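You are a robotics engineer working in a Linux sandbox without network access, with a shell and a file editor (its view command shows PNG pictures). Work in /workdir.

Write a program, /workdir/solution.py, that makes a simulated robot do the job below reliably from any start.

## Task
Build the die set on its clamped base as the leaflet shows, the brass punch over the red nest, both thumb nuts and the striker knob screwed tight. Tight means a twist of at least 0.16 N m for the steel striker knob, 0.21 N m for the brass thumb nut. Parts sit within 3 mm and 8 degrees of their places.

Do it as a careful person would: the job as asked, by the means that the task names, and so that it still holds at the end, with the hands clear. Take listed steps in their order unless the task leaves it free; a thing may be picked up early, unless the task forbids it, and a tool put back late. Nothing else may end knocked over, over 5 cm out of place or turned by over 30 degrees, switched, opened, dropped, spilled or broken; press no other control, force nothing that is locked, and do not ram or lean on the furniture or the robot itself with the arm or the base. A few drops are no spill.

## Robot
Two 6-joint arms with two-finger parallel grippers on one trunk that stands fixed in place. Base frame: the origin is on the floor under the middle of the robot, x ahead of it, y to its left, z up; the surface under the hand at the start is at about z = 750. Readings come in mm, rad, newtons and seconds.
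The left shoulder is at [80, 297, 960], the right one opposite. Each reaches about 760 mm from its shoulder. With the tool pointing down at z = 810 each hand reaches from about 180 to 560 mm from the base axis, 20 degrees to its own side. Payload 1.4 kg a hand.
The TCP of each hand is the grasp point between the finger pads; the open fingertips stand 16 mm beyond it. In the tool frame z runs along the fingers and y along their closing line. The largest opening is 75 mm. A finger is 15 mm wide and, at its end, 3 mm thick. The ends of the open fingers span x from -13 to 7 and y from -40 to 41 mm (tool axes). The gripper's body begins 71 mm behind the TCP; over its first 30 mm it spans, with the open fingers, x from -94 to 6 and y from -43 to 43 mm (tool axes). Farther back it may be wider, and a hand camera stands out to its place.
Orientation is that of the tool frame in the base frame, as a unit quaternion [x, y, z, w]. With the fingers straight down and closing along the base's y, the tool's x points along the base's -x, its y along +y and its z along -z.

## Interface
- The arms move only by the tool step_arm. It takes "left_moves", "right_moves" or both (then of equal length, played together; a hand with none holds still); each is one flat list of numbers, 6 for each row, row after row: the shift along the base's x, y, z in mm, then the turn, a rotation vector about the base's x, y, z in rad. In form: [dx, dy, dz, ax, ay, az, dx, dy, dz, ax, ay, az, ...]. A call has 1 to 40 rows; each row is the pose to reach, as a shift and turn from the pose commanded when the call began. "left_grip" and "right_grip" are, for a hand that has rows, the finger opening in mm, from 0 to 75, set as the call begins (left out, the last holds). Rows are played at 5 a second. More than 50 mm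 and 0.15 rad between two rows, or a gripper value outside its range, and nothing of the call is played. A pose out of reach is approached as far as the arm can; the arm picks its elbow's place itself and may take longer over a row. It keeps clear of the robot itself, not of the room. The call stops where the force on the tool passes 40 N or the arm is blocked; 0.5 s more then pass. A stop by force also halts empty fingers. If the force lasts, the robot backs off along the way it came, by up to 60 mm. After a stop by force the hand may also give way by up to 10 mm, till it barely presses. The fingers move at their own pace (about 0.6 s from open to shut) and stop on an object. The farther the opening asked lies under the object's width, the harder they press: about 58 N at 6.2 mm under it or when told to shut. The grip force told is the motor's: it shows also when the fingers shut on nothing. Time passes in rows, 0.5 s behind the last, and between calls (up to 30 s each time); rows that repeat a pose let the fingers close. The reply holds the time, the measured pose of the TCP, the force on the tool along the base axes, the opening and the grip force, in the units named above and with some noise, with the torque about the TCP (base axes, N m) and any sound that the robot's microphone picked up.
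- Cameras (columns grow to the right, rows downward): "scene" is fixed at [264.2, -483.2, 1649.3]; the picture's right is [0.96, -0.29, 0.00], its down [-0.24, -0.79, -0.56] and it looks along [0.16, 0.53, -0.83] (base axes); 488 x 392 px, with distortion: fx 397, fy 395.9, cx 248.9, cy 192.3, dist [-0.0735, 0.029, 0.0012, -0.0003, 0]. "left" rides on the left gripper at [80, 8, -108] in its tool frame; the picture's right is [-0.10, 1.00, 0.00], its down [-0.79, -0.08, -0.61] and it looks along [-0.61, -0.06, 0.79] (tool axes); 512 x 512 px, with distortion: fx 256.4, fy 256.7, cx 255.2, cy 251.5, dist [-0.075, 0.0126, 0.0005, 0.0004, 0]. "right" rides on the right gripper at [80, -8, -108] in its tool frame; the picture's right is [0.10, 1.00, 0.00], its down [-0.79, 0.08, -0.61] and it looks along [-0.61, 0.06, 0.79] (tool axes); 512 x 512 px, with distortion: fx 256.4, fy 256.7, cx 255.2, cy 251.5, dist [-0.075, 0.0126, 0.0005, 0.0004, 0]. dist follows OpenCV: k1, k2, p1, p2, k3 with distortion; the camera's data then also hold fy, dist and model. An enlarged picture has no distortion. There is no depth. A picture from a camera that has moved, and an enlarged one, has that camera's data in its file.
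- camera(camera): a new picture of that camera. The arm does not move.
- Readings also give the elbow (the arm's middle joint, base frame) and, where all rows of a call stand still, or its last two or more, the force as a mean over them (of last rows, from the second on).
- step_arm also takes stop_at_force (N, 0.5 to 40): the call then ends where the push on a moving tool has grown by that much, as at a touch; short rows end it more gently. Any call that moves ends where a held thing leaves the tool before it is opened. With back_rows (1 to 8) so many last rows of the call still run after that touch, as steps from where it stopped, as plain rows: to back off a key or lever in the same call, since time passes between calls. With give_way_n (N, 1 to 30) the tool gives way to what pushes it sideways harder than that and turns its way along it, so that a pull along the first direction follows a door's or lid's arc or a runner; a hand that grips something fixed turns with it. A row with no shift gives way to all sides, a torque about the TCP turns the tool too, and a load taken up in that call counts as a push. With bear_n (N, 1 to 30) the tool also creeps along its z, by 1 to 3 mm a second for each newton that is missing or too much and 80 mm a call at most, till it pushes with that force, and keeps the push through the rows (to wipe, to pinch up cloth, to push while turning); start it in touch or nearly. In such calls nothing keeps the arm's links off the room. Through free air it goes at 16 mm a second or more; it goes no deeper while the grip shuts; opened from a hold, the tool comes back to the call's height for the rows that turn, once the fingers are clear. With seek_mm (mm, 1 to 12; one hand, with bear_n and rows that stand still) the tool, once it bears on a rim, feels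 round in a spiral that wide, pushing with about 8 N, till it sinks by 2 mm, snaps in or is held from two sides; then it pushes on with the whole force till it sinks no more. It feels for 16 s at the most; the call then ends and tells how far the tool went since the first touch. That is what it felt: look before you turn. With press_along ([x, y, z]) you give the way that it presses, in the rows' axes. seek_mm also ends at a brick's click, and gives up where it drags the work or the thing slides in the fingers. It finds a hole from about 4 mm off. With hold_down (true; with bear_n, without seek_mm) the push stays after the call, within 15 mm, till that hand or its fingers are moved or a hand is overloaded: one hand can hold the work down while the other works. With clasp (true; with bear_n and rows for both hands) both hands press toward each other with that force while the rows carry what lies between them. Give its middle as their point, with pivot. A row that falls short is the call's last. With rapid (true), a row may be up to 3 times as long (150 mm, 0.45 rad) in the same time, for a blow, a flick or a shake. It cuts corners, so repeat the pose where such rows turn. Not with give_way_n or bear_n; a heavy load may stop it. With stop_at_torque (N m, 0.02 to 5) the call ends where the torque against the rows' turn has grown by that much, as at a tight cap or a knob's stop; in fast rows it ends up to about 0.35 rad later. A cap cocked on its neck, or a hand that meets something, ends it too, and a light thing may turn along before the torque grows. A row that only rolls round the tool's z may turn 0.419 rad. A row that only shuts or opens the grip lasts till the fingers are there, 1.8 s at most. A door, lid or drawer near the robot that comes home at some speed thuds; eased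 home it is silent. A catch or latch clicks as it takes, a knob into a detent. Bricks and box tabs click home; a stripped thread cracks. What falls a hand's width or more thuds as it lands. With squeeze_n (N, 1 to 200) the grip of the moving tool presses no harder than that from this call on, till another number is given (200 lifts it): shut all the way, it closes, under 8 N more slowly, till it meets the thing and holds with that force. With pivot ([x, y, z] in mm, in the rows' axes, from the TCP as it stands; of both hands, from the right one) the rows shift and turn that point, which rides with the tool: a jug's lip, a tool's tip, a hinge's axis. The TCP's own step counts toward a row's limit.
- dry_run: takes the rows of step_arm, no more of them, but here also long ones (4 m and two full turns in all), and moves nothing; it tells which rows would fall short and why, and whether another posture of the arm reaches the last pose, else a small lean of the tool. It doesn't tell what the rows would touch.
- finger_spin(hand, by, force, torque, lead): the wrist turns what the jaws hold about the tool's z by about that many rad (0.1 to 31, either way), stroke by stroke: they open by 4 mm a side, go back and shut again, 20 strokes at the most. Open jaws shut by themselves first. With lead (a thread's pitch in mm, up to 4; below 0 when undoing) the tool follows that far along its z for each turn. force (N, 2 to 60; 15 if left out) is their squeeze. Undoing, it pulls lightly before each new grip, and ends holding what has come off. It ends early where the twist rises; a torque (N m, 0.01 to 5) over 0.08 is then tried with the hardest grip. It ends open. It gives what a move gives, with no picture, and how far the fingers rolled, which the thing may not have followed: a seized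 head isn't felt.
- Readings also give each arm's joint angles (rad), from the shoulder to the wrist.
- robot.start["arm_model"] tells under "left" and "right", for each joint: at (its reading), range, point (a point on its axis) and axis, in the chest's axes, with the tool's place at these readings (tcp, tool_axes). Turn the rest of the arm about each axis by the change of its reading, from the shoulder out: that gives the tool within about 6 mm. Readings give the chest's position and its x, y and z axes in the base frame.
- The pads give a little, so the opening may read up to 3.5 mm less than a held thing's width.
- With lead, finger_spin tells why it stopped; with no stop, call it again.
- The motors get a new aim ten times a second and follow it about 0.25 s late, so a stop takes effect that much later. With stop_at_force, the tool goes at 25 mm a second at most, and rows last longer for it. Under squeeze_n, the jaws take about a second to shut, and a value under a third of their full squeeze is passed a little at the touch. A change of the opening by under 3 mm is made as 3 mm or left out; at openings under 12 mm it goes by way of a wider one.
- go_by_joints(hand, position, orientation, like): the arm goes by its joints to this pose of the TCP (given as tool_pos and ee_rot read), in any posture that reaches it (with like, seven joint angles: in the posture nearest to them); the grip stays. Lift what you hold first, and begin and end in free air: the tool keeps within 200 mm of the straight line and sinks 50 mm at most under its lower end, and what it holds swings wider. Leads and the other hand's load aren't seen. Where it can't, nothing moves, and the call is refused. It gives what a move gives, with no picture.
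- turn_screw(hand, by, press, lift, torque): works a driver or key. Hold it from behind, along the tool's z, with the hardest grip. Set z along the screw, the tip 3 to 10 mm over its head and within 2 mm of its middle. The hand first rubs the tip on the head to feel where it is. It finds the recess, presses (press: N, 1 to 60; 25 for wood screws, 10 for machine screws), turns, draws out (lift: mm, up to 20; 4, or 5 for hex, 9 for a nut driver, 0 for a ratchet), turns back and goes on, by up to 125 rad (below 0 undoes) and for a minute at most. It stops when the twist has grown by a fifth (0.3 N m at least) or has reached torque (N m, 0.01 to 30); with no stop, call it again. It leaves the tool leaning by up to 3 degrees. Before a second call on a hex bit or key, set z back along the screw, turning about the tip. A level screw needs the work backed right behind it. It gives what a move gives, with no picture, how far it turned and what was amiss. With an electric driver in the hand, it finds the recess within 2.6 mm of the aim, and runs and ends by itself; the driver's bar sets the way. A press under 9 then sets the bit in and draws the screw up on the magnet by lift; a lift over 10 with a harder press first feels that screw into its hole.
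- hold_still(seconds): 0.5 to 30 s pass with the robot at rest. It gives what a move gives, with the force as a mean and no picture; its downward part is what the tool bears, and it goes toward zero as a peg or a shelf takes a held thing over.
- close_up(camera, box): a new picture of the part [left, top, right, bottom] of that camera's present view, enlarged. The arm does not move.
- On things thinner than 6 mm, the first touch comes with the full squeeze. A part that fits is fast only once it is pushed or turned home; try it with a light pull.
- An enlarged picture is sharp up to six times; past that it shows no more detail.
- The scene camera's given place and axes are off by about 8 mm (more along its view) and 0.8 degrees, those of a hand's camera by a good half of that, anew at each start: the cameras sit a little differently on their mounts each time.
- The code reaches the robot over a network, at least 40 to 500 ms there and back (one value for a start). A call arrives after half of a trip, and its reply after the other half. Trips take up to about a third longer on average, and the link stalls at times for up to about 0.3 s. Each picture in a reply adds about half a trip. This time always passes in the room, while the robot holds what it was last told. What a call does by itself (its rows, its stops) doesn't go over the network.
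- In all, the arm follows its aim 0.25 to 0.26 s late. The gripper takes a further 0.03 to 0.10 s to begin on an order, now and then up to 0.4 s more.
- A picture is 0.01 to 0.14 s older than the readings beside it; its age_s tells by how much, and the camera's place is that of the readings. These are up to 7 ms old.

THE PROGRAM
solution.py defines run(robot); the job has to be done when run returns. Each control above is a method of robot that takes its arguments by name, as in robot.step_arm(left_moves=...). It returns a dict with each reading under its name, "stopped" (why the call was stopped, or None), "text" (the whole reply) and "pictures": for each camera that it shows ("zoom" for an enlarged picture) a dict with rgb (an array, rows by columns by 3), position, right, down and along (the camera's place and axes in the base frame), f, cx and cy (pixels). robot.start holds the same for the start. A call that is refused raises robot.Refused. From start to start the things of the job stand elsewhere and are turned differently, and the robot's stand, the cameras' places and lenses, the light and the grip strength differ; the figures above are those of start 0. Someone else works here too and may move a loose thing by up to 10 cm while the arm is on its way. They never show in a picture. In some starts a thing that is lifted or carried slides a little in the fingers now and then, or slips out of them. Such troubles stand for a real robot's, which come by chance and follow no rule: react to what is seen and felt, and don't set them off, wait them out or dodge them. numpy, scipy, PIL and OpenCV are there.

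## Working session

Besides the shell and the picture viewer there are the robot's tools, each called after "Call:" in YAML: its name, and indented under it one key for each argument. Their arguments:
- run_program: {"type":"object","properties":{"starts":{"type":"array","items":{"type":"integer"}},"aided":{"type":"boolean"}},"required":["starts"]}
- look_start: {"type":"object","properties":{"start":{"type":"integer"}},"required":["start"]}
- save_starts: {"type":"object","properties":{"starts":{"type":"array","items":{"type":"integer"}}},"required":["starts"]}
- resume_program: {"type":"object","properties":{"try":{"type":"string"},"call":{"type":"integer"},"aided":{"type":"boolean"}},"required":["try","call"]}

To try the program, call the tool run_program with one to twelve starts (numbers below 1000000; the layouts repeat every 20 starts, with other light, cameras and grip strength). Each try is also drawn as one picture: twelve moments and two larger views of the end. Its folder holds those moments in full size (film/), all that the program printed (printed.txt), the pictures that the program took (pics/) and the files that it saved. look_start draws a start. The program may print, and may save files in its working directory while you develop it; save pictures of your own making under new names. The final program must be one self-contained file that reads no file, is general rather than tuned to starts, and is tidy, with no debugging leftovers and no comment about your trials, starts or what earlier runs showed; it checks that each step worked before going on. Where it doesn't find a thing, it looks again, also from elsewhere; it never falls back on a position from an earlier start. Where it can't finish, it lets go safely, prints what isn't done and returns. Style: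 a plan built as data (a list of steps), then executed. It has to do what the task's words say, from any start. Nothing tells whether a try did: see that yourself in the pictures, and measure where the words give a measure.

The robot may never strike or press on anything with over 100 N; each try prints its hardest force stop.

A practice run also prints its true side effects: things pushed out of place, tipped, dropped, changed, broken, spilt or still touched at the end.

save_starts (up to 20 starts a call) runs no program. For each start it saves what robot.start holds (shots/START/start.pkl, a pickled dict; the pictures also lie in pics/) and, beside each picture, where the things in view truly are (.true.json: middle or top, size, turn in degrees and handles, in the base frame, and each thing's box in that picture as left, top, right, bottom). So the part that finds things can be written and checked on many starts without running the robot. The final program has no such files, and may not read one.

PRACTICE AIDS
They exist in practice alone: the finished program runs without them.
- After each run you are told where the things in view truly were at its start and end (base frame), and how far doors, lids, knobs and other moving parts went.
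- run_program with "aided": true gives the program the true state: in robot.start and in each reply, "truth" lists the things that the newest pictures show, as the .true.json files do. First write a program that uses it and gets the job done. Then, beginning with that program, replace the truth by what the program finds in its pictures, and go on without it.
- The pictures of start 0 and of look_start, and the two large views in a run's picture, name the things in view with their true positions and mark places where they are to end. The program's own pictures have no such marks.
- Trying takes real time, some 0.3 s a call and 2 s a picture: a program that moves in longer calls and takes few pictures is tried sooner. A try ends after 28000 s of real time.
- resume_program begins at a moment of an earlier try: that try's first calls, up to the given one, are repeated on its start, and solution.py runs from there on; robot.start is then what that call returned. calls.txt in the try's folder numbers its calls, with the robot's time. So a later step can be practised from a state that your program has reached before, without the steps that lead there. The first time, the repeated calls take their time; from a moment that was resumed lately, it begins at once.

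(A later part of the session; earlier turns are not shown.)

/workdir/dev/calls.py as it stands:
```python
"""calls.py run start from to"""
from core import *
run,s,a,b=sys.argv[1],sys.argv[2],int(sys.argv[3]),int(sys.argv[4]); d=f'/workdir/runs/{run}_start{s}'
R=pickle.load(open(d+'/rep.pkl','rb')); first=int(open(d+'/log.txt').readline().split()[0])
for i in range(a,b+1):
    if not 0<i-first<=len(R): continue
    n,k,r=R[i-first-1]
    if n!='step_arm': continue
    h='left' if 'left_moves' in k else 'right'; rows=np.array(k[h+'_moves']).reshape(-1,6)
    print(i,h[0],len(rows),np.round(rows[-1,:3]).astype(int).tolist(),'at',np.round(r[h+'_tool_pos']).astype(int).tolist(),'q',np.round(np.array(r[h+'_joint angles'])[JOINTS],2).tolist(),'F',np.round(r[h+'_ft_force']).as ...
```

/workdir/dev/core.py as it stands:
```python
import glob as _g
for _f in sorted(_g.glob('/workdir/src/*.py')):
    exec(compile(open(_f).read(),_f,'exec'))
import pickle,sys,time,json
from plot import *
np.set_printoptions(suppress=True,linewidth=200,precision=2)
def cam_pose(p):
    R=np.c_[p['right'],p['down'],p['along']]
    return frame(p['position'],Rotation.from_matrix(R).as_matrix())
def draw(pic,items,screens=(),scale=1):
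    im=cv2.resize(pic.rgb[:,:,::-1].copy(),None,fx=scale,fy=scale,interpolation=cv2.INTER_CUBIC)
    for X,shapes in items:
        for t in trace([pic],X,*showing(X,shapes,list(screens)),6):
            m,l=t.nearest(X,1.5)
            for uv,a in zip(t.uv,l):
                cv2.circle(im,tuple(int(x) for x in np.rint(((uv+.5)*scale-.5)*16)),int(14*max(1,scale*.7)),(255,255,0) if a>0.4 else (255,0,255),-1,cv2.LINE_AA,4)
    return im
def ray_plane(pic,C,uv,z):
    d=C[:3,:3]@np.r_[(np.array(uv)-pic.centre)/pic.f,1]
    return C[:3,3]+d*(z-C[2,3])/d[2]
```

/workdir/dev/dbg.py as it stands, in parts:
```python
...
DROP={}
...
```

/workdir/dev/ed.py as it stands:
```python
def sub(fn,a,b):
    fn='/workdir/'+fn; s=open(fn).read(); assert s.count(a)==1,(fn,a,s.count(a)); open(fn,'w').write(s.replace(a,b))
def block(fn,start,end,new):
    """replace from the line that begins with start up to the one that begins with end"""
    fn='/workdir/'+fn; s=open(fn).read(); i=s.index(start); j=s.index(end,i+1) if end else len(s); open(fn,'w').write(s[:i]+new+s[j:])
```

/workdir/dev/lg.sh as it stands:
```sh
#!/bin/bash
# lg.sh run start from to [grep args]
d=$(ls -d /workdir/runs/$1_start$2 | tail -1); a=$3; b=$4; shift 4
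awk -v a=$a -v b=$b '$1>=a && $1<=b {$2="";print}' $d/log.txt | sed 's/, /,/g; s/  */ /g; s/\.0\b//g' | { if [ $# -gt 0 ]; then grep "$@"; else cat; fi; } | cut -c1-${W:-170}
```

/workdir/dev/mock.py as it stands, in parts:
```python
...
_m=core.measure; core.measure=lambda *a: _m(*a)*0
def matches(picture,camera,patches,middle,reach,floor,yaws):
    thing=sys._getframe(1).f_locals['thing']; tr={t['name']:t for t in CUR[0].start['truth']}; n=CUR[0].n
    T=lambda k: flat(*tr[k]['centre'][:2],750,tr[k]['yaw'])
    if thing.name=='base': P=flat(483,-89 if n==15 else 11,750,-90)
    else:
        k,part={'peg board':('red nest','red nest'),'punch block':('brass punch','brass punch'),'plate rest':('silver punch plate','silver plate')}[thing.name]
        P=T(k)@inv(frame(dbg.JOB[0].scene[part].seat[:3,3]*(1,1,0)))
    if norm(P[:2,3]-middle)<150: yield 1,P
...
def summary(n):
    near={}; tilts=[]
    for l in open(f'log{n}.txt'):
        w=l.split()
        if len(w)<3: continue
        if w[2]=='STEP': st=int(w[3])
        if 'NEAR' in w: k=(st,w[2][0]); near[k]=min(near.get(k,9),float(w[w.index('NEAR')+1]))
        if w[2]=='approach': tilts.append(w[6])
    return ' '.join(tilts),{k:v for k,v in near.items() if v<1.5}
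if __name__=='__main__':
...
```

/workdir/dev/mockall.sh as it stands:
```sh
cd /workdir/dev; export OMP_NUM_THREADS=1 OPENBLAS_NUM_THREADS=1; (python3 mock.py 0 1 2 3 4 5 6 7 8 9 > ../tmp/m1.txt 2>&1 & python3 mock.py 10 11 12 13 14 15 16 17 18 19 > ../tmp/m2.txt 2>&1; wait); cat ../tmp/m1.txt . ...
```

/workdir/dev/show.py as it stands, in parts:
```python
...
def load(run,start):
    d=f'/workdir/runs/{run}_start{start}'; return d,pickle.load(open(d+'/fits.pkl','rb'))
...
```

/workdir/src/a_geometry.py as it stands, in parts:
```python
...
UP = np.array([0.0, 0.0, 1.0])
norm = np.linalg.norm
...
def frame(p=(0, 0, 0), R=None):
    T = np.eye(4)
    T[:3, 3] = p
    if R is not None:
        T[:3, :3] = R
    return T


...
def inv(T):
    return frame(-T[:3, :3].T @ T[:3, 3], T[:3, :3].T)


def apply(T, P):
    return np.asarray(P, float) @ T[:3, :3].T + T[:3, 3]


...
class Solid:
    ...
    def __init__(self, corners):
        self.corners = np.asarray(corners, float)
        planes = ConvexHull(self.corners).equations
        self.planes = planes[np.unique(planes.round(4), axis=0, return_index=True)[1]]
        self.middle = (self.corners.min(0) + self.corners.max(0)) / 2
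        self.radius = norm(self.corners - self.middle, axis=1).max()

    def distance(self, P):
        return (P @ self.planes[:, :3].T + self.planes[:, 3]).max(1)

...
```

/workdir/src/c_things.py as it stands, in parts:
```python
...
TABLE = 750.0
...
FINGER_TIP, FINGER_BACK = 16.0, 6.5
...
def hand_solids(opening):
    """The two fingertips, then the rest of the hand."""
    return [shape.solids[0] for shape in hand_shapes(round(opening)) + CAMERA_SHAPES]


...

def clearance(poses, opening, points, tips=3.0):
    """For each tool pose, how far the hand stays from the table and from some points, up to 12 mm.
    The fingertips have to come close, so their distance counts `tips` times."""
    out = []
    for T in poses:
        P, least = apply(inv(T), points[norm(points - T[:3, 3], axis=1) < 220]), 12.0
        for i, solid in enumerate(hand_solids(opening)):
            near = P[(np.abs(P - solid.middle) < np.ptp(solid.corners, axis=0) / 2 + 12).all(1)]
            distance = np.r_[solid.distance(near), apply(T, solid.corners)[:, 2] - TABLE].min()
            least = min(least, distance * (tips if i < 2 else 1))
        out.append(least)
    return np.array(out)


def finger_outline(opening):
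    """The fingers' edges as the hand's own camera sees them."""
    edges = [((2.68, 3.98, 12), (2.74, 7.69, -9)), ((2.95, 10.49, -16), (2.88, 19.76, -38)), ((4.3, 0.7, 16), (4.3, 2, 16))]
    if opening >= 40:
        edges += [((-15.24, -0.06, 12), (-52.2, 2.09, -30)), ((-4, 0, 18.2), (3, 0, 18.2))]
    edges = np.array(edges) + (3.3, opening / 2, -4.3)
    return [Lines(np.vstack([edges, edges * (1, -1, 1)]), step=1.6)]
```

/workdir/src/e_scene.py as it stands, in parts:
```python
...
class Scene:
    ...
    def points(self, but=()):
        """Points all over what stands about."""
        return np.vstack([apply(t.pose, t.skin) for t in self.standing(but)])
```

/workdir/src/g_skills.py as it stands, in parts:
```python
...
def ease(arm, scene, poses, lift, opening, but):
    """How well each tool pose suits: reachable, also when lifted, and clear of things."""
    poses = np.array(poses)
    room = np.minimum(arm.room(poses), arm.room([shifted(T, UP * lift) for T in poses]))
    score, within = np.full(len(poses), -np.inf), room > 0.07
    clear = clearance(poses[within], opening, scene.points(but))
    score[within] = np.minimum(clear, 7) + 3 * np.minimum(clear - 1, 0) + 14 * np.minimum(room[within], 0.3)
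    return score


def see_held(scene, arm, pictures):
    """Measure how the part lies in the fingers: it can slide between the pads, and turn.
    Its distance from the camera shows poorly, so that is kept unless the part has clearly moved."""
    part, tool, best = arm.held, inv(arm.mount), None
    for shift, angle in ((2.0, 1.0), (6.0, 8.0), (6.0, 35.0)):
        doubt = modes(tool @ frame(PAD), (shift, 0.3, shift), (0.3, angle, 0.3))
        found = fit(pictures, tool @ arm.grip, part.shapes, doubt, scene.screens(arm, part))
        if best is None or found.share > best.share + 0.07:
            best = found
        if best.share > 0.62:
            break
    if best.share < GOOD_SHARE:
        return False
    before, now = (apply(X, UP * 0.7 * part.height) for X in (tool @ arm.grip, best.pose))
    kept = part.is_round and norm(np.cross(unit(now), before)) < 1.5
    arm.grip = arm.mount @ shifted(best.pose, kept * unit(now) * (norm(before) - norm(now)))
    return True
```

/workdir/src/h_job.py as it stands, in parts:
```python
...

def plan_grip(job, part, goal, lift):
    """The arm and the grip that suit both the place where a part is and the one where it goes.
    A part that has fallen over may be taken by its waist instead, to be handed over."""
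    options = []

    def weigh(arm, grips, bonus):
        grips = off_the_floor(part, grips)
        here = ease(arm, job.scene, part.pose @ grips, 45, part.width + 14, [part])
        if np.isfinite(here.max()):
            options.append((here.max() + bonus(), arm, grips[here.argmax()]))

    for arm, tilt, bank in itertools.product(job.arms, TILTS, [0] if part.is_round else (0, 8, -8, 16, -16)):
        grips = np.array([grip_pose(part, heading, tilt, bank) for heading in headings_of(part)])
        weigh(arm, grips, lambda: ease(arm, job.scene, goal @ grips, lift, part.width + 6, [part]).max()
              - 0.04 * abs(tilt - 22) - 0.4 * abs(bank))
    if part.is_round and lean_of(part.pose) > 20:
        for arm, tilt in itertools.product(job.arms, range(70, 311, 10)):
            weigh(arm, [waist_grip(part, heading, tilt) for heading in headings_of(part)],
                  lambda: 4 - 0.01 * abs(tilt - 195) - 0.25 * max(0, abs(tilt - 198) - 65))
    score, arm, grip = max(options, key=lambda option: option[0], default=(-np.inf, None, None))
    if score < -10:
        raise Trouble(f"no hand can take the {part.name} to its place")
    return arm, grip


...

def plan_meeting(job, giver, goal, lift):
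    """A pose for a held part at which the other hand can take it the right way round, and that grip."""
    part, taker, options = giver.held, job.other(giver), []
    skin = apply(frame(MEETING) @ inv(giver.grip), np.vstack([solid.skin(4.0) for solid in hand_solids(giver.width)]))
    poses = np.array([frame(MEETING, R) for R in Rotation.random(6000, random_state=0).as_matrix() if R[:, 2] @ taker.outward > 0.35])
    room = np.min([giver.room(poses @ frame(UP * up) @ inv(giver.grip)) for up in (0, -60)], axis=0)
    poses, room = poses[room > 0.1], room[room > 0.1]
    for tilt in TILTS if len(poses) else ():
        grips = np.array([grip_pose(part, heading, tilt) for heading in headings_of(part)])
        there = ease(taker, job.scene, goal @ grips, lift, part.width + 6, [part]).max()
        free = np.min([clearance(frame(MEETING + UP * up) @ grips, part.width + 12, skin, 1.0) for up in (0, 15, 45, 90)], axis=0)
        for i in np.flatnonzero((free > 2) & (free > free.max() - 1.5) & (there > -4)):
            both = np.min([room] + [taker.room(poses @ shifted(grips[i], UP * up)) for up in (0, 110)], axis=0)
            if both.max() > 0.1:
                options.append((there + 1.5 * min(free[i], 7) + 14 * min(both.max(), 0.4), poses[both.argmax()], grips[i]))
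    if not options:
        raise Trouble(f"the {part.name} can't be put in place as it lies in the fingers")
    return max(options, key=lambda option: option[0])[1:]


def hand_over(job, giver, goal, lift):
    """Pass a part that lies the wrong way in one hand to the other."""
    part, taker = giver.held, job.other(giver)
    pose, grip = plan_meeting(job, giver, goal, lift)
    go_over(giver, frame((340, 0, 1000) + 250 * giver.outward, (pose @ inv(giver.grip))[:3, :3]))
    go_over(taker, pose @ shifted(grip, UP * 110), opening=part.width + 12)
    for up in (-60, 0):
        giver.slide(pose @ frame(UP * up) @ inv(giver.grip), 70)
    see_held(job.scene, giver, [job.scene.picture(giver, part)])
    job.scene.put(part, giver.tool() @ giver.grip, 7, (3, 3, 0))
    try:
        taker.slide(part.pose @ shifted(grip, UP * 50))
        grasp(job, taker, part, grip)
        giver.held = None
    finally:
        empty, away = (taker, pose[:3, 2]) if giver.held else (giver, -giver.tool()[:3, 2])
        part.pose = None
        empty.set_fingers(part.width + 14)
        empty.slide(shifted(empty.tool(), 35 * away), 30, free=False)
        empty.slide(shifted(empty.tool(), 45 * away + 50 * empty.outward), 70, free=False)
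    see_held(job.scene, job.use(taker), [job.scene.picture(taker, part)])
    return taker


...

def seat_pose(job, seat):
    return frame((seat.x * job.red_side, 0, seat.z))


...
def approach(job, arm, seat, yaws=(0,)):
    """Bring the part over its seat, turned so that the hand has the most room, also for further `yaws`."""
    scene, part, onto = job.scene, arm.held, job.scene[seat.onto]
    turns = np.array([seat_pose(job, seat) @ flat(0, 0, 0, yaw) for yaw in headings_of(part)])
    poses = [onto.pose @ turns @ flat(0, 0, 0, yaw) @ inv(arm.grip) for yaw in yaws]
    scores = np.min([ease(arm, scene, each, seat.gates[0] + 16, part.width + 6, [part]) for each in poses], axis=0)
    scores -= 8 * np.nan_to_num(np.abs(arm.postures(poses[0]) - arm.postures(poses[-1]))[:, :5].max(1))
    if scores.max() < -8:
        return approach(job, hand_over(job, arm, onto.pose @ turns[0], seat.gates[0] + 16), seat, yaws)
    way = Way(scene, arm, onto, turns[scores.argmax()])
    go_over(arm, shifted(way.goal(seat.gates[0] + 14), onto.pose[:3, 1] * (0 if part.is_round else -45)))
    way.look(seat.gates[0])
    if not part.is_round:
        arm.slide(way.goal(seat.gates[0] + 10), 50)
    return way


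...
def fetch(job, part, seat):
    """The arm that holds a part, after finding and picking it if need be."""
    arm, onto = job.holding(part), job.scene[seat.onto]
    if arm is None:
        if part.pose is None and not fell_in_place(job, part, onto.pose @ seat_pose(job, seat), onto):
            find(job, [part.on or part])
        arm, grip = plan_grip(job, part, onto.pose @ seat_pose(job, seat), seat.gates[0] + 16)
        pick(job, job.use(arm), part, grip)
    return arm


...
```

```bash
cd /workdir/dev; sed -i 's/def matches(picture,camera,patches,middle,reach,floor,yaws)/def matches(picture,camera,patches,middle,reach,floor)/; s/c=J.scene.clearance(\[T\],s.r\[h+._width.\],near)\[0\]/c=clearance([T],s.r[h+"_width"],J.scene.points(near))[0]/' mock.py; time bash mockall.sh
```

```text
0 896 388 ['OK'] ('49 39 25 35 19 30 29 49 44 21 20 29 39', {})
1 928 389 ['OK'] ('49 40 24 34 19 29 29 44 34 29 19 29 44', {})
2 906 387 ['OK'] ('49 39 24 35 19 30 29 34 34 29 20 29 25', {})
3 894 389 ['OK'] ('49 39 25 35 19 30 29 50 44 29 20 29 49', {})
4 914 389 ['OK'] ('49 40 24 34 19 29 29 45 34 29 19 29 35', {})
5 919 390 ['OK'] ('49 40 24 34 19 30 29 49 44 29 19 29 49', {(16, 'N'): -3.8})
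6 875 383 ['OK'] ('49 39 25 35 19 30 29 34 50 29 20 29 34', {})
7 878 386 ['OK'] ('49 39 25 35 20 30 29 44 35 29 20 29 44', {})
8 901 388 ['OK'] ('49 40 24 35 20 30 29 49 34 34 19 29 49', {})
9 880 383 ['OK'] ('49 40 24 35 20 30 29 34 49 29 20 29 25', {})
10 918 389 ['OK'] ('49 40 24 34 19 30 29 50 39 29 19 29 49', {})
11 936 391 ['OK'] ('49 40 24 34 19 30 29 35 54 29 19 29 49', {})
12 907 389 ['OK'] ('49 40 24 34 19 30 29 44 44 42 19 29 39', {})
13 883 387 ['OK'] ('49 40 24 34 19 30 29 44 34 29 19 29 39', {})
14 898 385 ['OK'] ('49 39 25 35 19 30 29 49 34 30 20 29 39', {(9, 'N'): -1.42})
15 896 388 ['OK'] ('49 39 30 44 25 39 19 34 49 19 24 44 34', {(10, 'N'): 1.13})
16 920 390 ['OK'] ('49 40 24 34 19 30 29 44 44 29 20 29 44', {})
17 926 389 ['OK'] ('49 40 24 34 19 29 29 49 34 33 19 29 39', {})
18 879 386 ['OK'] ('49 39 25 35 19 30 29 55 44 29 20 29 39', {})
19 906 390 ['OK'] ('49 40 24 34 19 30 29 49 34 33 20 30 54', {})
real	6m59.902s
user	13m30.792s
sys	0m4.136s
```

```bash
cd /workdir/dev; grep -h -B3 -A1 "NEAR -" ../tmp/mock/log5.txt ../tmp/mock/log14.txt | cut -c1-140 | head -40; python3 - <<'E'
from ed import *
sub('src/c_things.py',"tips=3.0","tips=6.0")
sub('src/h_job.py',"def seat_pose(job, seat):\n    return frame((seat.x * job.red_side, 0, seat.z))","def seat_pose(job, seat):\n    return frame((seat.x * job.red_side, 0, seat.z))")
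sub('src/g_skills.py','''def see_held(''','''def ease_at_seat(arm, scene, part, poses, gate):
    """The same for tool poses that hold a part in its seat; it may fall the last few millimetres."""
    return ease(arm, scene, frame(UP * 3) @ poses, gate + 13, part.width + 6, [part])


def see_held(''')
sub('src/h_job.py',"def plan_grip(job, part, goal, lift):","def plan_grip(job, part, goal, gate):")
sub('src/h_job.py',"""lambda: ease(arm, job.scene, goal @ grips, lift, part.width + 6, [part]).max()
              - 0.04""","""lambda: ease_at_seat(arm, job.scene, part, goal @ grips, gate).max() - 0.04""")
sub('src/h_job.py',"def plan_meeting(job, giver, goal, lift):","def plan_meeting(job, giver, goal, gate):")
sub('src/h_job.py',"ease(taker, job.scene, goal @ grips, lift, part.width + 6, [part]).max()","ease_at_seat(taker, job.scene, part, goal @ grips, gate).max()")
sub('src/h_job.py',"def hand_over(job, giver, goal, lift):","def hand_over(job, giver, goal, gate):")
sub('src/h_job.py',"plan_meeting(job, giver, goal, lift)\n","plan_meeting(job, giver, goal, gate)\n")
sub('src/h_job.py',"ease(arm, scene, each, seat.gates[0] + 16, part.width + 6, [part])","ease_at_seat(arm, scene, part, each, seat.gates[0])")
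sub('src/h_job.py',"onto.pose @ turns[0], seat.gates[0] + 16)","onto.pose @ turns[0], seat.gates[0])")
sub('src/h_job.py',"seat_pose(job, seat), seat.gates[0] + 16)","seat_pose(job, seat), seat.gates[0])")
sub('dev/mock.py','c=clearance([T],s.r[h+"_width"],J.scene.points(near))[0]','c=clearance([T],s.r[h+"_width"],J.scene.points(near),1)[0] if T[2,3]<930 else 9')
sub('dev/mock.py',"if v<1.5}","if v<0.5}")
E
export OMP_NUM_THREADS=1; (python3 mock.py 0 5 18 & python3 mock.py 14 15 19; wait)
```

```text
 503  828.9  measured second nut [0.0, -0.0, 6.9] [([464.0, 334.0, 766.0], -99.0, 0), ([455.0, 277.0, 766.0], -99.0, 0)]
 503  828.9 STEP 16 striker knob in the green plate cpu 219
 503  828.9  grip knob right head 35 tilt 49 bank 0 in part 50
 505  833.7 NEAR -1.81 [624.9, -8.2, 873.9]
 505  833.7 NEAR -2.42 [624.9, -8.2, 862.4]
 505  833.7 NEAR -2.65 [624.9, -8.2, 853.2]
 505  833.7 NEAR -3.07 [624.9, -8.2, 847.3]
 505  833.7 NEAR -3.15 [624.9, -8.2, 845.3]
 505  833.7 NEAR -3.15 [624.9, -8.2, 845.3]
 507  836.6    fit#154 r  punch block share 0.7 n 99 moved [0.0, 0.0, 0.0] [0.0, 0.0, 0.0] r [987]
 508  836.6    fit#155 r  knob share 0.7 n 99 moved [0.0, 0.0, 0.0] [0.0, 0.0, 0.0] r [988]
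 508  836.6 NEAR -3.24 [624.9, -8.2, 843.0]
 508  836.6 NEAR -3.45 [624.9, -8.2, 837.3]
 508  836.6 NEAR -3.72 [624.9, -8.2, 830.2]
 508  836.6 NEAR -3.78 [624.9, -8.2, 824.5]
 508  836.6 NEAR -3.71 [624.9, -8.2, 822.3]
 508  836.6 NEAR -3.71 [624.9, -8.2, 822.3]
 510  838.5    fit#156 r  knob share 0.7 n 99 moved [0.0, 0.0, 0.0] [0.0, 0.0, 0.0] r [989]
 510  838.5 NEAR -3.79 [624.9, -8.2, 820.3]
 510  838.5 NEAR -3.36 [624.9, -8.2, 815.2]
 512  841.3 NEAR -1.11 [624.9, -8.2, 812.9]
 512  841.3 NEAR -3.8 [624.9, -8.2, 819.8]
 512  841.3 NEAR -3.69 [624.9, -8.2, 826.7]
 512  841.3 NEAR -3.62 [624.9, -8.2, 832.5]
 512  841.3 NEAR -3.47 [624.9, -8.2, 836.4]
 512  841.3 NEAR -3.42 [624.9, -8.2, 837.8]
 512  841.3 NEAR -3.42 [624.9, -8.2, 837.8]
 514  843.8    fit#157 r held knob share 0.7 n 99 moved [0.0, 0.0, 0.0] [0.0, 0.0, 0.0] r [990]
 514  843.8  picked 28 off [-0.0, -0.0, -0.0] [-0.0, 0.0, -0.0]
 514  843.8 NEAR -3.33 [624.9, -8.2, 839.9]
 514  843.8 NEAR -3.09 [624.9, -8.2, 846.0]
 514  843.8 NEAR -2.45 [624.9, -8.2, 855.5]
 514  843.8 NEAR -2.45 [624.8, -8.2, 867.5]
 519  852.7    fit#158 r held knob share 0.7 n 99 moved [0.0, 0.0, 0.0] [0.0, 0.0, 0.0] r [991, 992]
--
 285  445.0  measured silver plate [-0.0, 0.0, 0.0] [([458.0, -275.0, 772.0], -86.0, 0)]
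 285  445.0 STEP 9 brass punch over the red nest cpu 162
 285  445.0  grip brass punch right head 31 tilt 50 bank 0 in part 50
 287  451.8 NEAR -0.82 [625.7, -18.5, 855.0]
 287  451.8 NEAR -1.42 [625.7, -18.5, 847.8]
14 899 385 ['The die set is built.\n'] ('49 39 20 35 19 30 29 44 29 30 19 29 39', {})
15 908 389 ['The die set is built.\n'] ('49 39 30 44 25 39 19 34 39 19 24 44 35', {})
19 910 391 ['The die set is built.\n'] ('49 40 20 34 19 30 29 29 24 29 20 30 54', {})
0 894 388 ['The die set is built.\n'] ('49 39 20 35 19 30 29 44 30 21 20 30 40', {})
5 922 389 ['The die set is built.\n'] ('49 40 20 34 19 30 29 44 34 29 19 30 44', {})
18 879 386 ['The die set is built.\n'] ('49 39 20 35 19 30 29 49 34 29 20 30 39', {})
```

```bash
cd /workdir/dev; python3 - <<'E'
from ed import *
sub('src/g_skills.py','''    clear = clearance(poses[within], opening, scene.points(but))
''','''    points = scene.points(but)
    clear = np.min([clearance(frame(UP * up) @ poses[within], opening, points) for up in (0, 25, 50)], axis=0)
''')
sub('src/g_skills.py','''"""How well each tool pose suits: reachable, also when lifted, and clear of things."""''','''"""How well each tool pose suits: within reach and clear of things, also on the way up."""''')
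block('src/c_things.py','def clearance(','def finger_outline','''def clearance(poses, opening, points, tips=6.0):
    """For each tool pose, how far the hand stays from the table and from some points, up to 12 mm.
    The fingertips have to come close, so their distance counts `tips` times."""
    solids, out = hand_solids(opening), []
    for T in poses:
        P = apply(inv(T), points)
        P = P[(P[:, 2] < FINGER_TIP + 12) & (np.abs(P[:, 1]) < 90) & (np.abs(P[:, 0]) < 125)]
        near = [P[(np.abs(P - solid.middle) < solid.half + 12).all(1)] for solid in solids]
        distances = np.array([min(solid.distance(Q).min(initial=12), (solid.corners @ T[2, :3]).min() + T[2, 3] - TABLE)
                              for solid, Q in zip(solids, near)])
        out.append(min(tips * distances[:2].min(), distances[2:].min()))
    return np.array(out)


''')
sub('src/a_geometry.py',"        self.middle = (self.corners.min(0) + self.corners.max(0)) / 2\n","        self.half = np.ptp(self.corners, axis=0) / 2\n        self.middle = self.corners.min(0) + self.half\n")
E
cat > e10.py <<'E'
import dbg,core,pickle,glob
from core import *
def which(robot):
    p=np.array(robot.start['left_tool_pos']+robot.start['right_tool_pos'])
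    d={int(f.split('/')[-2]):norm(p-np.array((s:=pickle.load(open(f,'rb')))['left_tool_pos']+s['right_tool_pos'])) for f in glob.glob('/workdir/shots/*/start.pkl')}
    return min(d,key=d.get)
def run(robot):
    rng=np.random.default_rng(int(abs(sum(robot.start['left_tool_pos']))*10))
    for n in ('red nest','first spring','first bush','brass punch','black punch','first nut','knob'):
        dbg.DROP[n]=[rng.uniform(.05,.6)]
    dbg.run(robot)
E
cat > ../solution.py <<'E'
import os, sys
os.environ['OMP_NUM_THREADS']=os.environ['OPENBLAS_NUM_THREADS']='1'
sys.path.insert(0,'/workdir/dev')
import e10
def run(robot): e10.run(robot)
E
export OMP_NUM_THREADS=1; time (python3 mock.py 5 & python3 mock.py 14; wait)
```

```text
14 899 385 ['The die set is built.\n'] ('49 39 20 35 19 30 29 44 29 30 19 29 39', {})
5 922 389 ['The die set is built.\n'] ('49 40 20 34 19 30 29 44 34 29 19 30 44', {})
real	0m31.454s
user	1m1.267s
sys	0m0.854s
```

Call:
run_program:
  starts: [0]
  aided: true

```text
start 0: the program ran to its end; ended at 1043 s after 496 calls; force stops 1, the hardest at 40 N; side effects: none; picture: runs/024_start0/film.png
truly, at the start (base frame, mm): silver punch plate middle [475.0, -261.0, 772.0], turned -61.0 degrees; green backing plate middle [550.0, -220.0, 771.0], turned -61.0 degrees; red nest middle [406.0, 131.0, 771.0], turned -64.0 degrees; yellow die spring middle [469.0, 287.0, 789.0], turned -64.0 degrees; bronze bush middle [517.0, 181.0, 774.0], turned -64.0 degrees; brass punch middle [619.0, -8.0, 775.0], turned -85.0 degrees; blue nest middle [358.0, 232.0, 771.0], turned -64.0 degrees; yellow die spring middle [494.0, 235.0, 789.0], turned -64.0 degrees; bronze bush middle [463.0, 156.0, 774.0], turned -64.0 degrees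; black punch middle [610.0, 101.0, 775.0], turned -85.0 degrees; steel striker knob middle [614.0, 47.0, 789.0], turned -85.0 degrees; brass thumb nut middle [413.0, 260.0, 766.0], turned -64.0 degrees; brass thumb nut middle [438.0, 208.0, 766.0], turned -64.0 degrees; plate rest middle [515.0, -239.0, 758.0], turned -61.0 degrees; wooden peg board middle [436.0, 207.0, 763.0], turned -64.0 degrees; steel weight middle [460.0, 434.0, 759.0], turned -90.0 degrees
truly, at the end (base frame, mm): silver punch plate middle [475.0, -261.0, 772.0], turned -61.0 degrees; green backing plate middle [550.0, -220.0, 771.0], turned -61.0 degrees; red nest middle [281.0, 267.0, 762.0], turned -154.0 degrees; yellow die spring middle [469.0, 287.0, 789.0], turned -64.0 degrees; bronze bush middle [517.0, 181.0, 774.0], turned -64.0 degrees; brass punch middle [619.0, -8.0, 775.0], turned -85.0 degrees; blue nest middle [484.0, 33.0, 772.0], turned 33.0 degrees; yellow die spring middle [494.0, 234.0, 789.0], turned -64.0 degrees; bronze bush middle [571.0, 119.0, 761.0], turned 10.0 degrees; black punch middle [610.0, 101.0, 775.0], turned -85.0 degrees; steel striker knob middle [614.0, 47.0, 789.0], turned -85.0 degrees; brass thumb nut middle [448.0, 256.0, 766.0], turned -52.0 degrees; brass thumb nut middle [466.0, 137.0, 766.0], turned 12.0 degrees; steel weight middle [460.0, 434.0, 759.0], turned -90.0 degrees; wooden peg board middle [436.0, 207.0, 763.0], turned -64.0 degrees; steel weight middle [460.0, 490.0, 759.0], turned -90.0 degrees
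```

```bash
cd /workdir/dev; W=190 ./lg.sh 024 0 40 175 -v -E ' (down|aim|look) ' | head -70
```

```text
43 fit#17 l held red nest share 0.89 n 72 moved [0.7,-0.1,0.1] [0.1,-0.4,-0] r [21]
43 picked 30.2 off [-0.6,0,-0.3] [0.2,-0.1,-0.1]
45 DROP red nest [434.4,97,934.9]
46 !! step_arm ['heard: thud']
48 PRINT red nest in the pocket by the red dot: the red nest slipped out of the fingers
49 TRUTH red nest [281,267,762] -154 0
51 strays#18 red nest [[445,30,779]] r 22 [([281,267,762],-154,0)]
52 out#19 l red nest True at [445,30,779] -> [443,38,788] axis [-0.95,0.03,-0.33] 0.64/27 axis [0.95,-0.03,0.33] 0.53/4 r 23
54 out#20 l red nest True at [443,38,788] -> [448,47,794] axis [-1,0.03,-0.09] 0.68/35 axis [1,-0.03,0.09] 0.41/-10 r 24
54 fit#21 l red nest share 0.68 n 67 moved [-0.1,-0,0] [0,0,-0] r [24]
56 out#22 l red nest True at [448,47,794] -> [439,50,801] axis [-0.93,0.02,-0.38] 0.65/29 axis [0.93,-0.02,0.38] 0.53/4 r 25
56 fit#23 l red nest share 0.15 n 16 moved [5,-1.9,7.6] [0.2,-1.2,-0.6] r [25]
56 fit#24 l red nest share 0.37 n 20 moved [-0.4,-0,-0] [0,0,0] r [25]
58 out#25 l red nest True at [439,50,801] -> [443,51,795] axis [-0.96,0.02,-0.28] 0.65/29 axis [0.96,-0.02,0.28] 0.56/8 r 26
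58 fit#26 l red nest share 0.64 n 34 moved [-10.4,21.3,21.8] [0.6,-5.8,0.1] r [26]
58 grip red nest right head 14 tilt 26 bank 19 in part 269
62 fit#27 r red nest share 0.15 n 16 moved [3.2,-6.6,-2.2] [-0.3,-0,-0.2] r [27]
62 PRINT red nest in the pocket by the red dot: the red nest isn't where it was
66 strays#28 red nest [[448,29,778],[448,-16,778]] r 28 [([281,267,762],-154,0)]
67 out#29 l red nest True at [448,29,778] -> [445,21,787] axis [-0.92,0.02,-0.4] 0.68/34 axis [0.92,-0.02,0.4] 0.47/-3 r 29
68 out#30 l red nest False at [448,-16,778] -> [448,-17,778] axis [-0.92,0.02,-0.4] 0.52/3 axis [0.92,-0.02,0.4] 0.37/-14 r 30
70 out#31 l red nest True at [445,21,787] -> [449,26,808] axis [-1,0.02,-0.07] 0.68/34 axis [1,-0.02,0.07] 0.56/9 r 31
70 fit#32 l red nest share 0.68 n 67 moved [-2.3,-1.5,0] [0,-0,0] r [31]
72 out#33 l red nest True at [449,27,810] -> [439,40,807] axis [-0.92,0.01,-0.39] 0.62/24 axis [-0.01,0,1] 0.49/-1 r 32
72 fit#34 l red nest share 0.39 n 21 moved [23.3,5.7,0] [0,0,-0] r [32]
74 out#35 l red nest True at [439,40,807] -> [447,32,788] axis [-0.96,0.02,-0.29] 0.65/29 axis [0.96,-0.02,0.29] 0.54/5 r 33
74 fit#36 l red nest share 0.5 n 33 moved [-3.6,9.6,21] [0.9,-6,0] r [33]
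74 grip red nest right head 40 tilt 34 bank 34 in part 250
78 fit#37 r red nest share 0.46 n 43 moved [-0.1,10.3,-7] [0.3,3,-0.1] r [34]
80 fit#38 r red nest share 0.19 n 17 moved [0.6,-0.6,-0.1] [-0.1,0.1,-0] r [35]
81 fit#39 r red nest share 0.18 n 17 moved [0.8,-0.7,-0.1] [-0.1,0.1,-0] r [36]
81 PRINT red nest in the pocket by the red dot: the red nest isn't where it was
85 fit#40 l red nest share 0.41 n 45 moved [1.6,5.2,9.5] [0.2,-0.6,-0.2] r [37]
87 strays#41 red nest [[460,17,779]] r 38 [([281,267,762],-154,0)]
88 out#42 l red nest True at [460,17,779] -> [454,25,795] axis [-0.93,0.03,-0.37] 0.65/30 axis [0.93,-0.03,0.37] 0.57/9 r 39
90 out#43 l red nest True at [454,25,795] -> [456,29,801] axis [-1,0.04,-0.08] 0.65/29 axis [1,-0.04,0.08] 0.51/2 r 40
90 fit#44 l red nest share 0.65 n 64 moved [-0.1,-0.1,0] [-0,0,-0] r [40]
92 out#45 l red nest True at [456,29,801] -> [455,28,789] axis [-0.92,0.02,-0.4] 0.63/25 axis [0.92,-0.02,0.4] 0.52/3 r 41
92 fit#46 l red nest share 0.63 n 62 moved [0.5,0.1,-0] [-0,-0,-0] r [41]
94 out#47 l red nest True at [456,28,788] -> [454,30,792] axis [-0.95,0.03,-0.32] 0.68/34 axis [0.95,-0.03,0.32] 0.56/8 r 42
94 fit#48 l red nest share 0.3 n 16 moved [-1,-1.2,-1.1] [-0.1,0.1,-0.1] r [42]
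94 fit#49 l red nest share 0.42 n 23 moved [-0,-0,-0] [-0,0,-0] r [42]
96 out#50 l red nest True at [454,30,792] -> [456,34,793] axis [-0.97,0.03,-0.22] 0.66/31 axis [0.97,-0.03,0.23] 0.55/7 r 43
96 fit#51 l red nest share 0.4 n 22 moved [-14.1,11.5,-2.8] [0.5,-5.8,0.1] r [43]
96 fit#52 l red nest share 0.67 n 65 moved [-2.9,-1.2,0] [-0,0,0] r [43]
98 out#53 l red nest True at [455,36,796] -> [456,31,788] axis [-0.92,0.02,-0.38] 0.67/34 axis [0.92,-0.02,0.38] 0.55/7 r 44
98 fit#54 l red nest share 0.12 n 12 moved [-0.1,-0.3,-0] [-0,0,-0] r [44]
98 fit#55 l red nest share 0.67 n 67 moved [0.8,0.1,0] [-0,-0,-0] r [44]
100 strays#56 red nest [] r 45 [([281,267,762],-154,0)]
102 strays#57 red nest [[384,221,768],[458,-31,780],[459,15,780],[475,382,758]] r 46 [([281,267,762],-154,0)]
103 out#58 l red nest True at [384,221,768] -> [373,220,773] axis [-0.03,0.04,1] 0.78/55 axis [0.06,0.07,-1] 0.68/30 r 47
104 out#59 l red nest True at [458,-31,780] -> [453,-19,787] axis [-0.9,0.03,-0.43] 0.67/34 axis [-0.09,-0,-1] 0.59/14 r 48
105 out#60 l red nest True at [459,15,780] -> [488,15,764] axis [-0.05,-0.01,-1] 0.63/18 axis [0.9,-0.03,0.43] 0.54/6 r 49
106 out#61 l red nest True at [475,382,758] -> [478,386,766] axis [0,-0.59,-0.8] 0.77/27 axis [-0,0.6,0.8] 0.49/0 r 50
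108 out#62 l red nest True at [373,220,773] -> [374,223,775] axis [-0.03,-0.02,1] 0.85/64 r 51
108 fit#63 l red nest share 0.85 n 78 moved [-0,0,0] [0,0,-0] r [51]
110 out#64 l red nest True at [374,223,775] -> [373,225,776] axis [-0.04,-0,1] 0.84/61 r 52
110 fit#65 l red nest share 0.8 n 72 moved [-0.6,2.1,1.3] [-0.5,-0,-0] r [52]
110 grip red nest right head 20 tilt 41 bank 0 in part 39
114 fit#66 r red nest share 0.71 n 62 moved [-13.9,3.2,-1.7] [-0.2,1.5,0.5] r [53]
116 fit#67 r red nest share 0.75 n 65 moved [-1,0.8,-0.2] [-0.6,0.6,0.3] r [54]
120 fit#68 r held red nest share 0.88 n 81 moved [-1.1,-0.4,0.8] [-0.2,0.6,0] r [55]
120 picked 30.7 off [2,0.1,-0.2] [0.2,1.1,-0]
122 TRUTH bronze bush [571,119,761] 10 99
122 TRUTH brass thumb nut [448,256,766] -52 0
122 TRUTH brass thumb nut [466,137,766] 12 0
122 !! step_arm stopped in row 33 (right hand): the force on the tool passed its limit []
122 PRINT red nest in the pocket by the red dot: the right arm was stopped (stopped in row 33 (right hand): the force on the tool passed its limit at 40 N (the readings are from after the st
127 fit#69 r held red nest share 0.49 n 43 moved [3.7,1.7,0.6] [1.6,-3.6,0] r [56,57]
127 fit#70 r held red nest share 0.83 n 72 moved [0.5,0.3,3.4] [3.6,-8.4,0.1] r [56,57]
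```

```bash
cd /workdir/dev; python3 calls.py 024 0 110 126; python3 show.py 024 0 400 r22 19 r46 r47
```

```text
111 l 15 [-82, 117, 87] at [288, 354, 996] q [-0.26, -0.24, 1.96, 1.13, 1.48, -0.2] F [3, 0, 2] w 74.8 
112 r 33 [42, 584, -77] at [354, 232, 929] q [1.16, 1.02, 0.64, 0.83, 2.07, 0.61] F [-4, -12, -1] w 46.1 
113 r 10 [3, 8, -70] at [358, 239, 860] q [1.16, 1.06, 0.83, 0.6, 2.07, 0.61] F [1, 2, 2] w 46.1 
115 r 7 [-14, 4, -42] at [346, 244, 819] q [1.18, 1.11, 0.9, 0.5, 2.06, 0.63] F [-4, -10, 2] w 46.1 
117 r 6 [0, 2, -16] at [345, 245, 804] q [1.18, 1.14, 0.89, 0.49, 2.05, 0.63] F [-3, -8, 0] w 46.1 
118 r 1 [0, 0, 0] at [345, 247, 804] q [1.18, 1.14, 0.88, 0.49, 2.05, 0.63] F [0, 0, 2] w 30.7 
119 r 9 [1, -1, 42] at [344, 246, 839] q [1.18, 1.1, 0.83, 0.59, 2.05, 0.62] F [2, 7, -2] w 30.7 
121 r 11 [-15, -33, 131] at [343, 243, 848] q [1.18, 1.08, 0.84, 0.61, 2.05, 0.62] F [4, 10, -2] w 30.7 
122 r 40 [134, -192, 9] at [417, 107, 832] q [0.7, 1.09, 0.82, 1.0, 0.83, -1.12] F [-11, -9, 2] w 30.1 stopped in row 33 
123 r 11 [-12, -14, 102] at [411, 97, 934] q [0.69, 0.99, 0.62, 1.29, 0.83, -1.13] F [-10, -6, -2] w 30.1 
124 r 10 [63, -67, 3] at [473, 29, 933] q [0.53, 0.96, 0.66, 1.31, 0.87, -1.38] F [10, 4, 1] w 30.1 
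125 r 12 [14, 15, -117] at [489, 41, 820] q [0.54, 1.07, 0.9, 0.94, 0.88, -1.37] F [-8, -4, 0] w 30.1 
```

View /workdir/tmp/m.png

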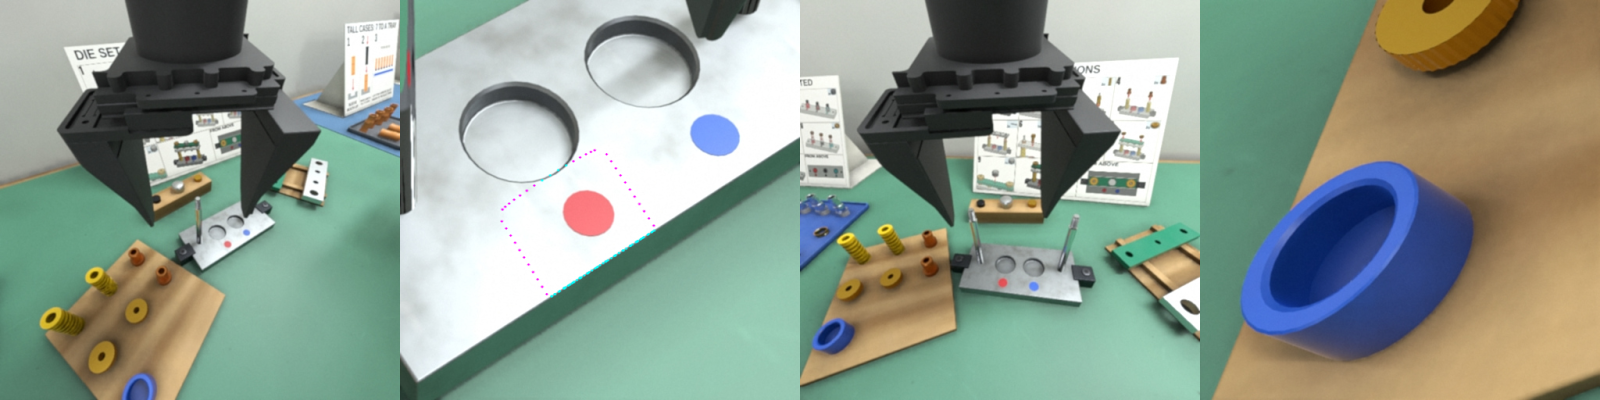

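```bash
cd /workdir/dev; python3 - <<'E'
import pickle,numpy as np,glob
R=pickle.load(open('/workdir/runs/024_start0/rep.pkl','rb'))
print(R[120][2]['text']); print(R[120][2].keys()); print(R[119][2]['t'],R[118][2]['t'])
# how far do unstopped calls end from where their rows lead?
for f in sorted(glob.glob('/workdir/runs/02[24]_*/rep.pkl')):
    R=pickle.load(open(f,'rb')); last={}; out=[]
    for i,(n,k,r) in enumerate(R):
        for h in ('left','right'):
            if n=='step_arm' and h+'_moves' in k and h in last and not r['stopped']:
                d=np.array(r[h+'_tool_pos'])-last[h]-k[h+'_moves'][-6:-3]
                if np.linalg.norm(d)>14: out.append((i+1,int(np.linalg.norm(d))))
            if h+'_tool_pos' in r: last[h]=np.array(r[h+'_tool_pos'])
    print(f[14:25],len(out),sorted(out,key=lambda x:-x[1])[:6])
E
```

```text
t: 353.8
left_tool_pos: [287.4, 353.5, 995.6]
left_ee_rot: [-0.022, 0.989, -0.011, 0.148]
left_ft_force: [1.4, 0.6, 0.0]
left_moment: [0.06, -0.02, 0.0]
left_width: 74.8
left_grasp_force: 0.1
left_joint angles: [-0.257, -0.244, 0.0, 1.967, 1.134, 1.482, -0.201]
left_elbow: [18.1, 289.1, 1216.0]
right_tool_pos: [343.0, 242.6, 848.0]
right_ee_rot: [-0.184, 0.91, 0.092, 0.36]
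right_ft_force: [3.5, 9.8, -1.8]
right_moment: [0.05, 0.01, -0.04]
right_width: 30.7
right_grasp_force: 58.8
right_joint angles: [1.178, 1.077, 0.0, 0.838, 0.607, 2.047, 0.623]
right_elbow: [157.0, -67.0, 1085.0]
right hand out of reach, approached as far as the arm can: row 3 (row 3: the arm would meet the other arm; short by 17.0 mm and 0.0 rad)
right joints allow a turn about the tool's z of: [1.396, 0.0]
chest position: [0.2, 0.1, 959.9]
chest axes: [[1.0, 0.0, 0.0], [0.0, 1.0, 0.0], [0.0, 0.0, 1.0]]
dict_keys(['stopped', 'text', 't', 'left_tool_pos', 'left_ee_rot', 'left_ft_force', 'left_moment', 'left_width', 'left_grasp_force', 'left_joint angles', 'left_elbow', 'right_tool_pos', 'right_ee_rot', 'right_ft_force', 'right_moment', 'right_width', 'right_grasp_force', 'right_joint angles', 'right_elbow', 'right hand out of reach, approached as far as the arm can', "right joints allow a turn about the tool's z of", 'chest position', 'chest axes', 'truth'])Traceback (most recent call last):
  File "<stdin>", line 3, in <module>
KeyError: 't'
```

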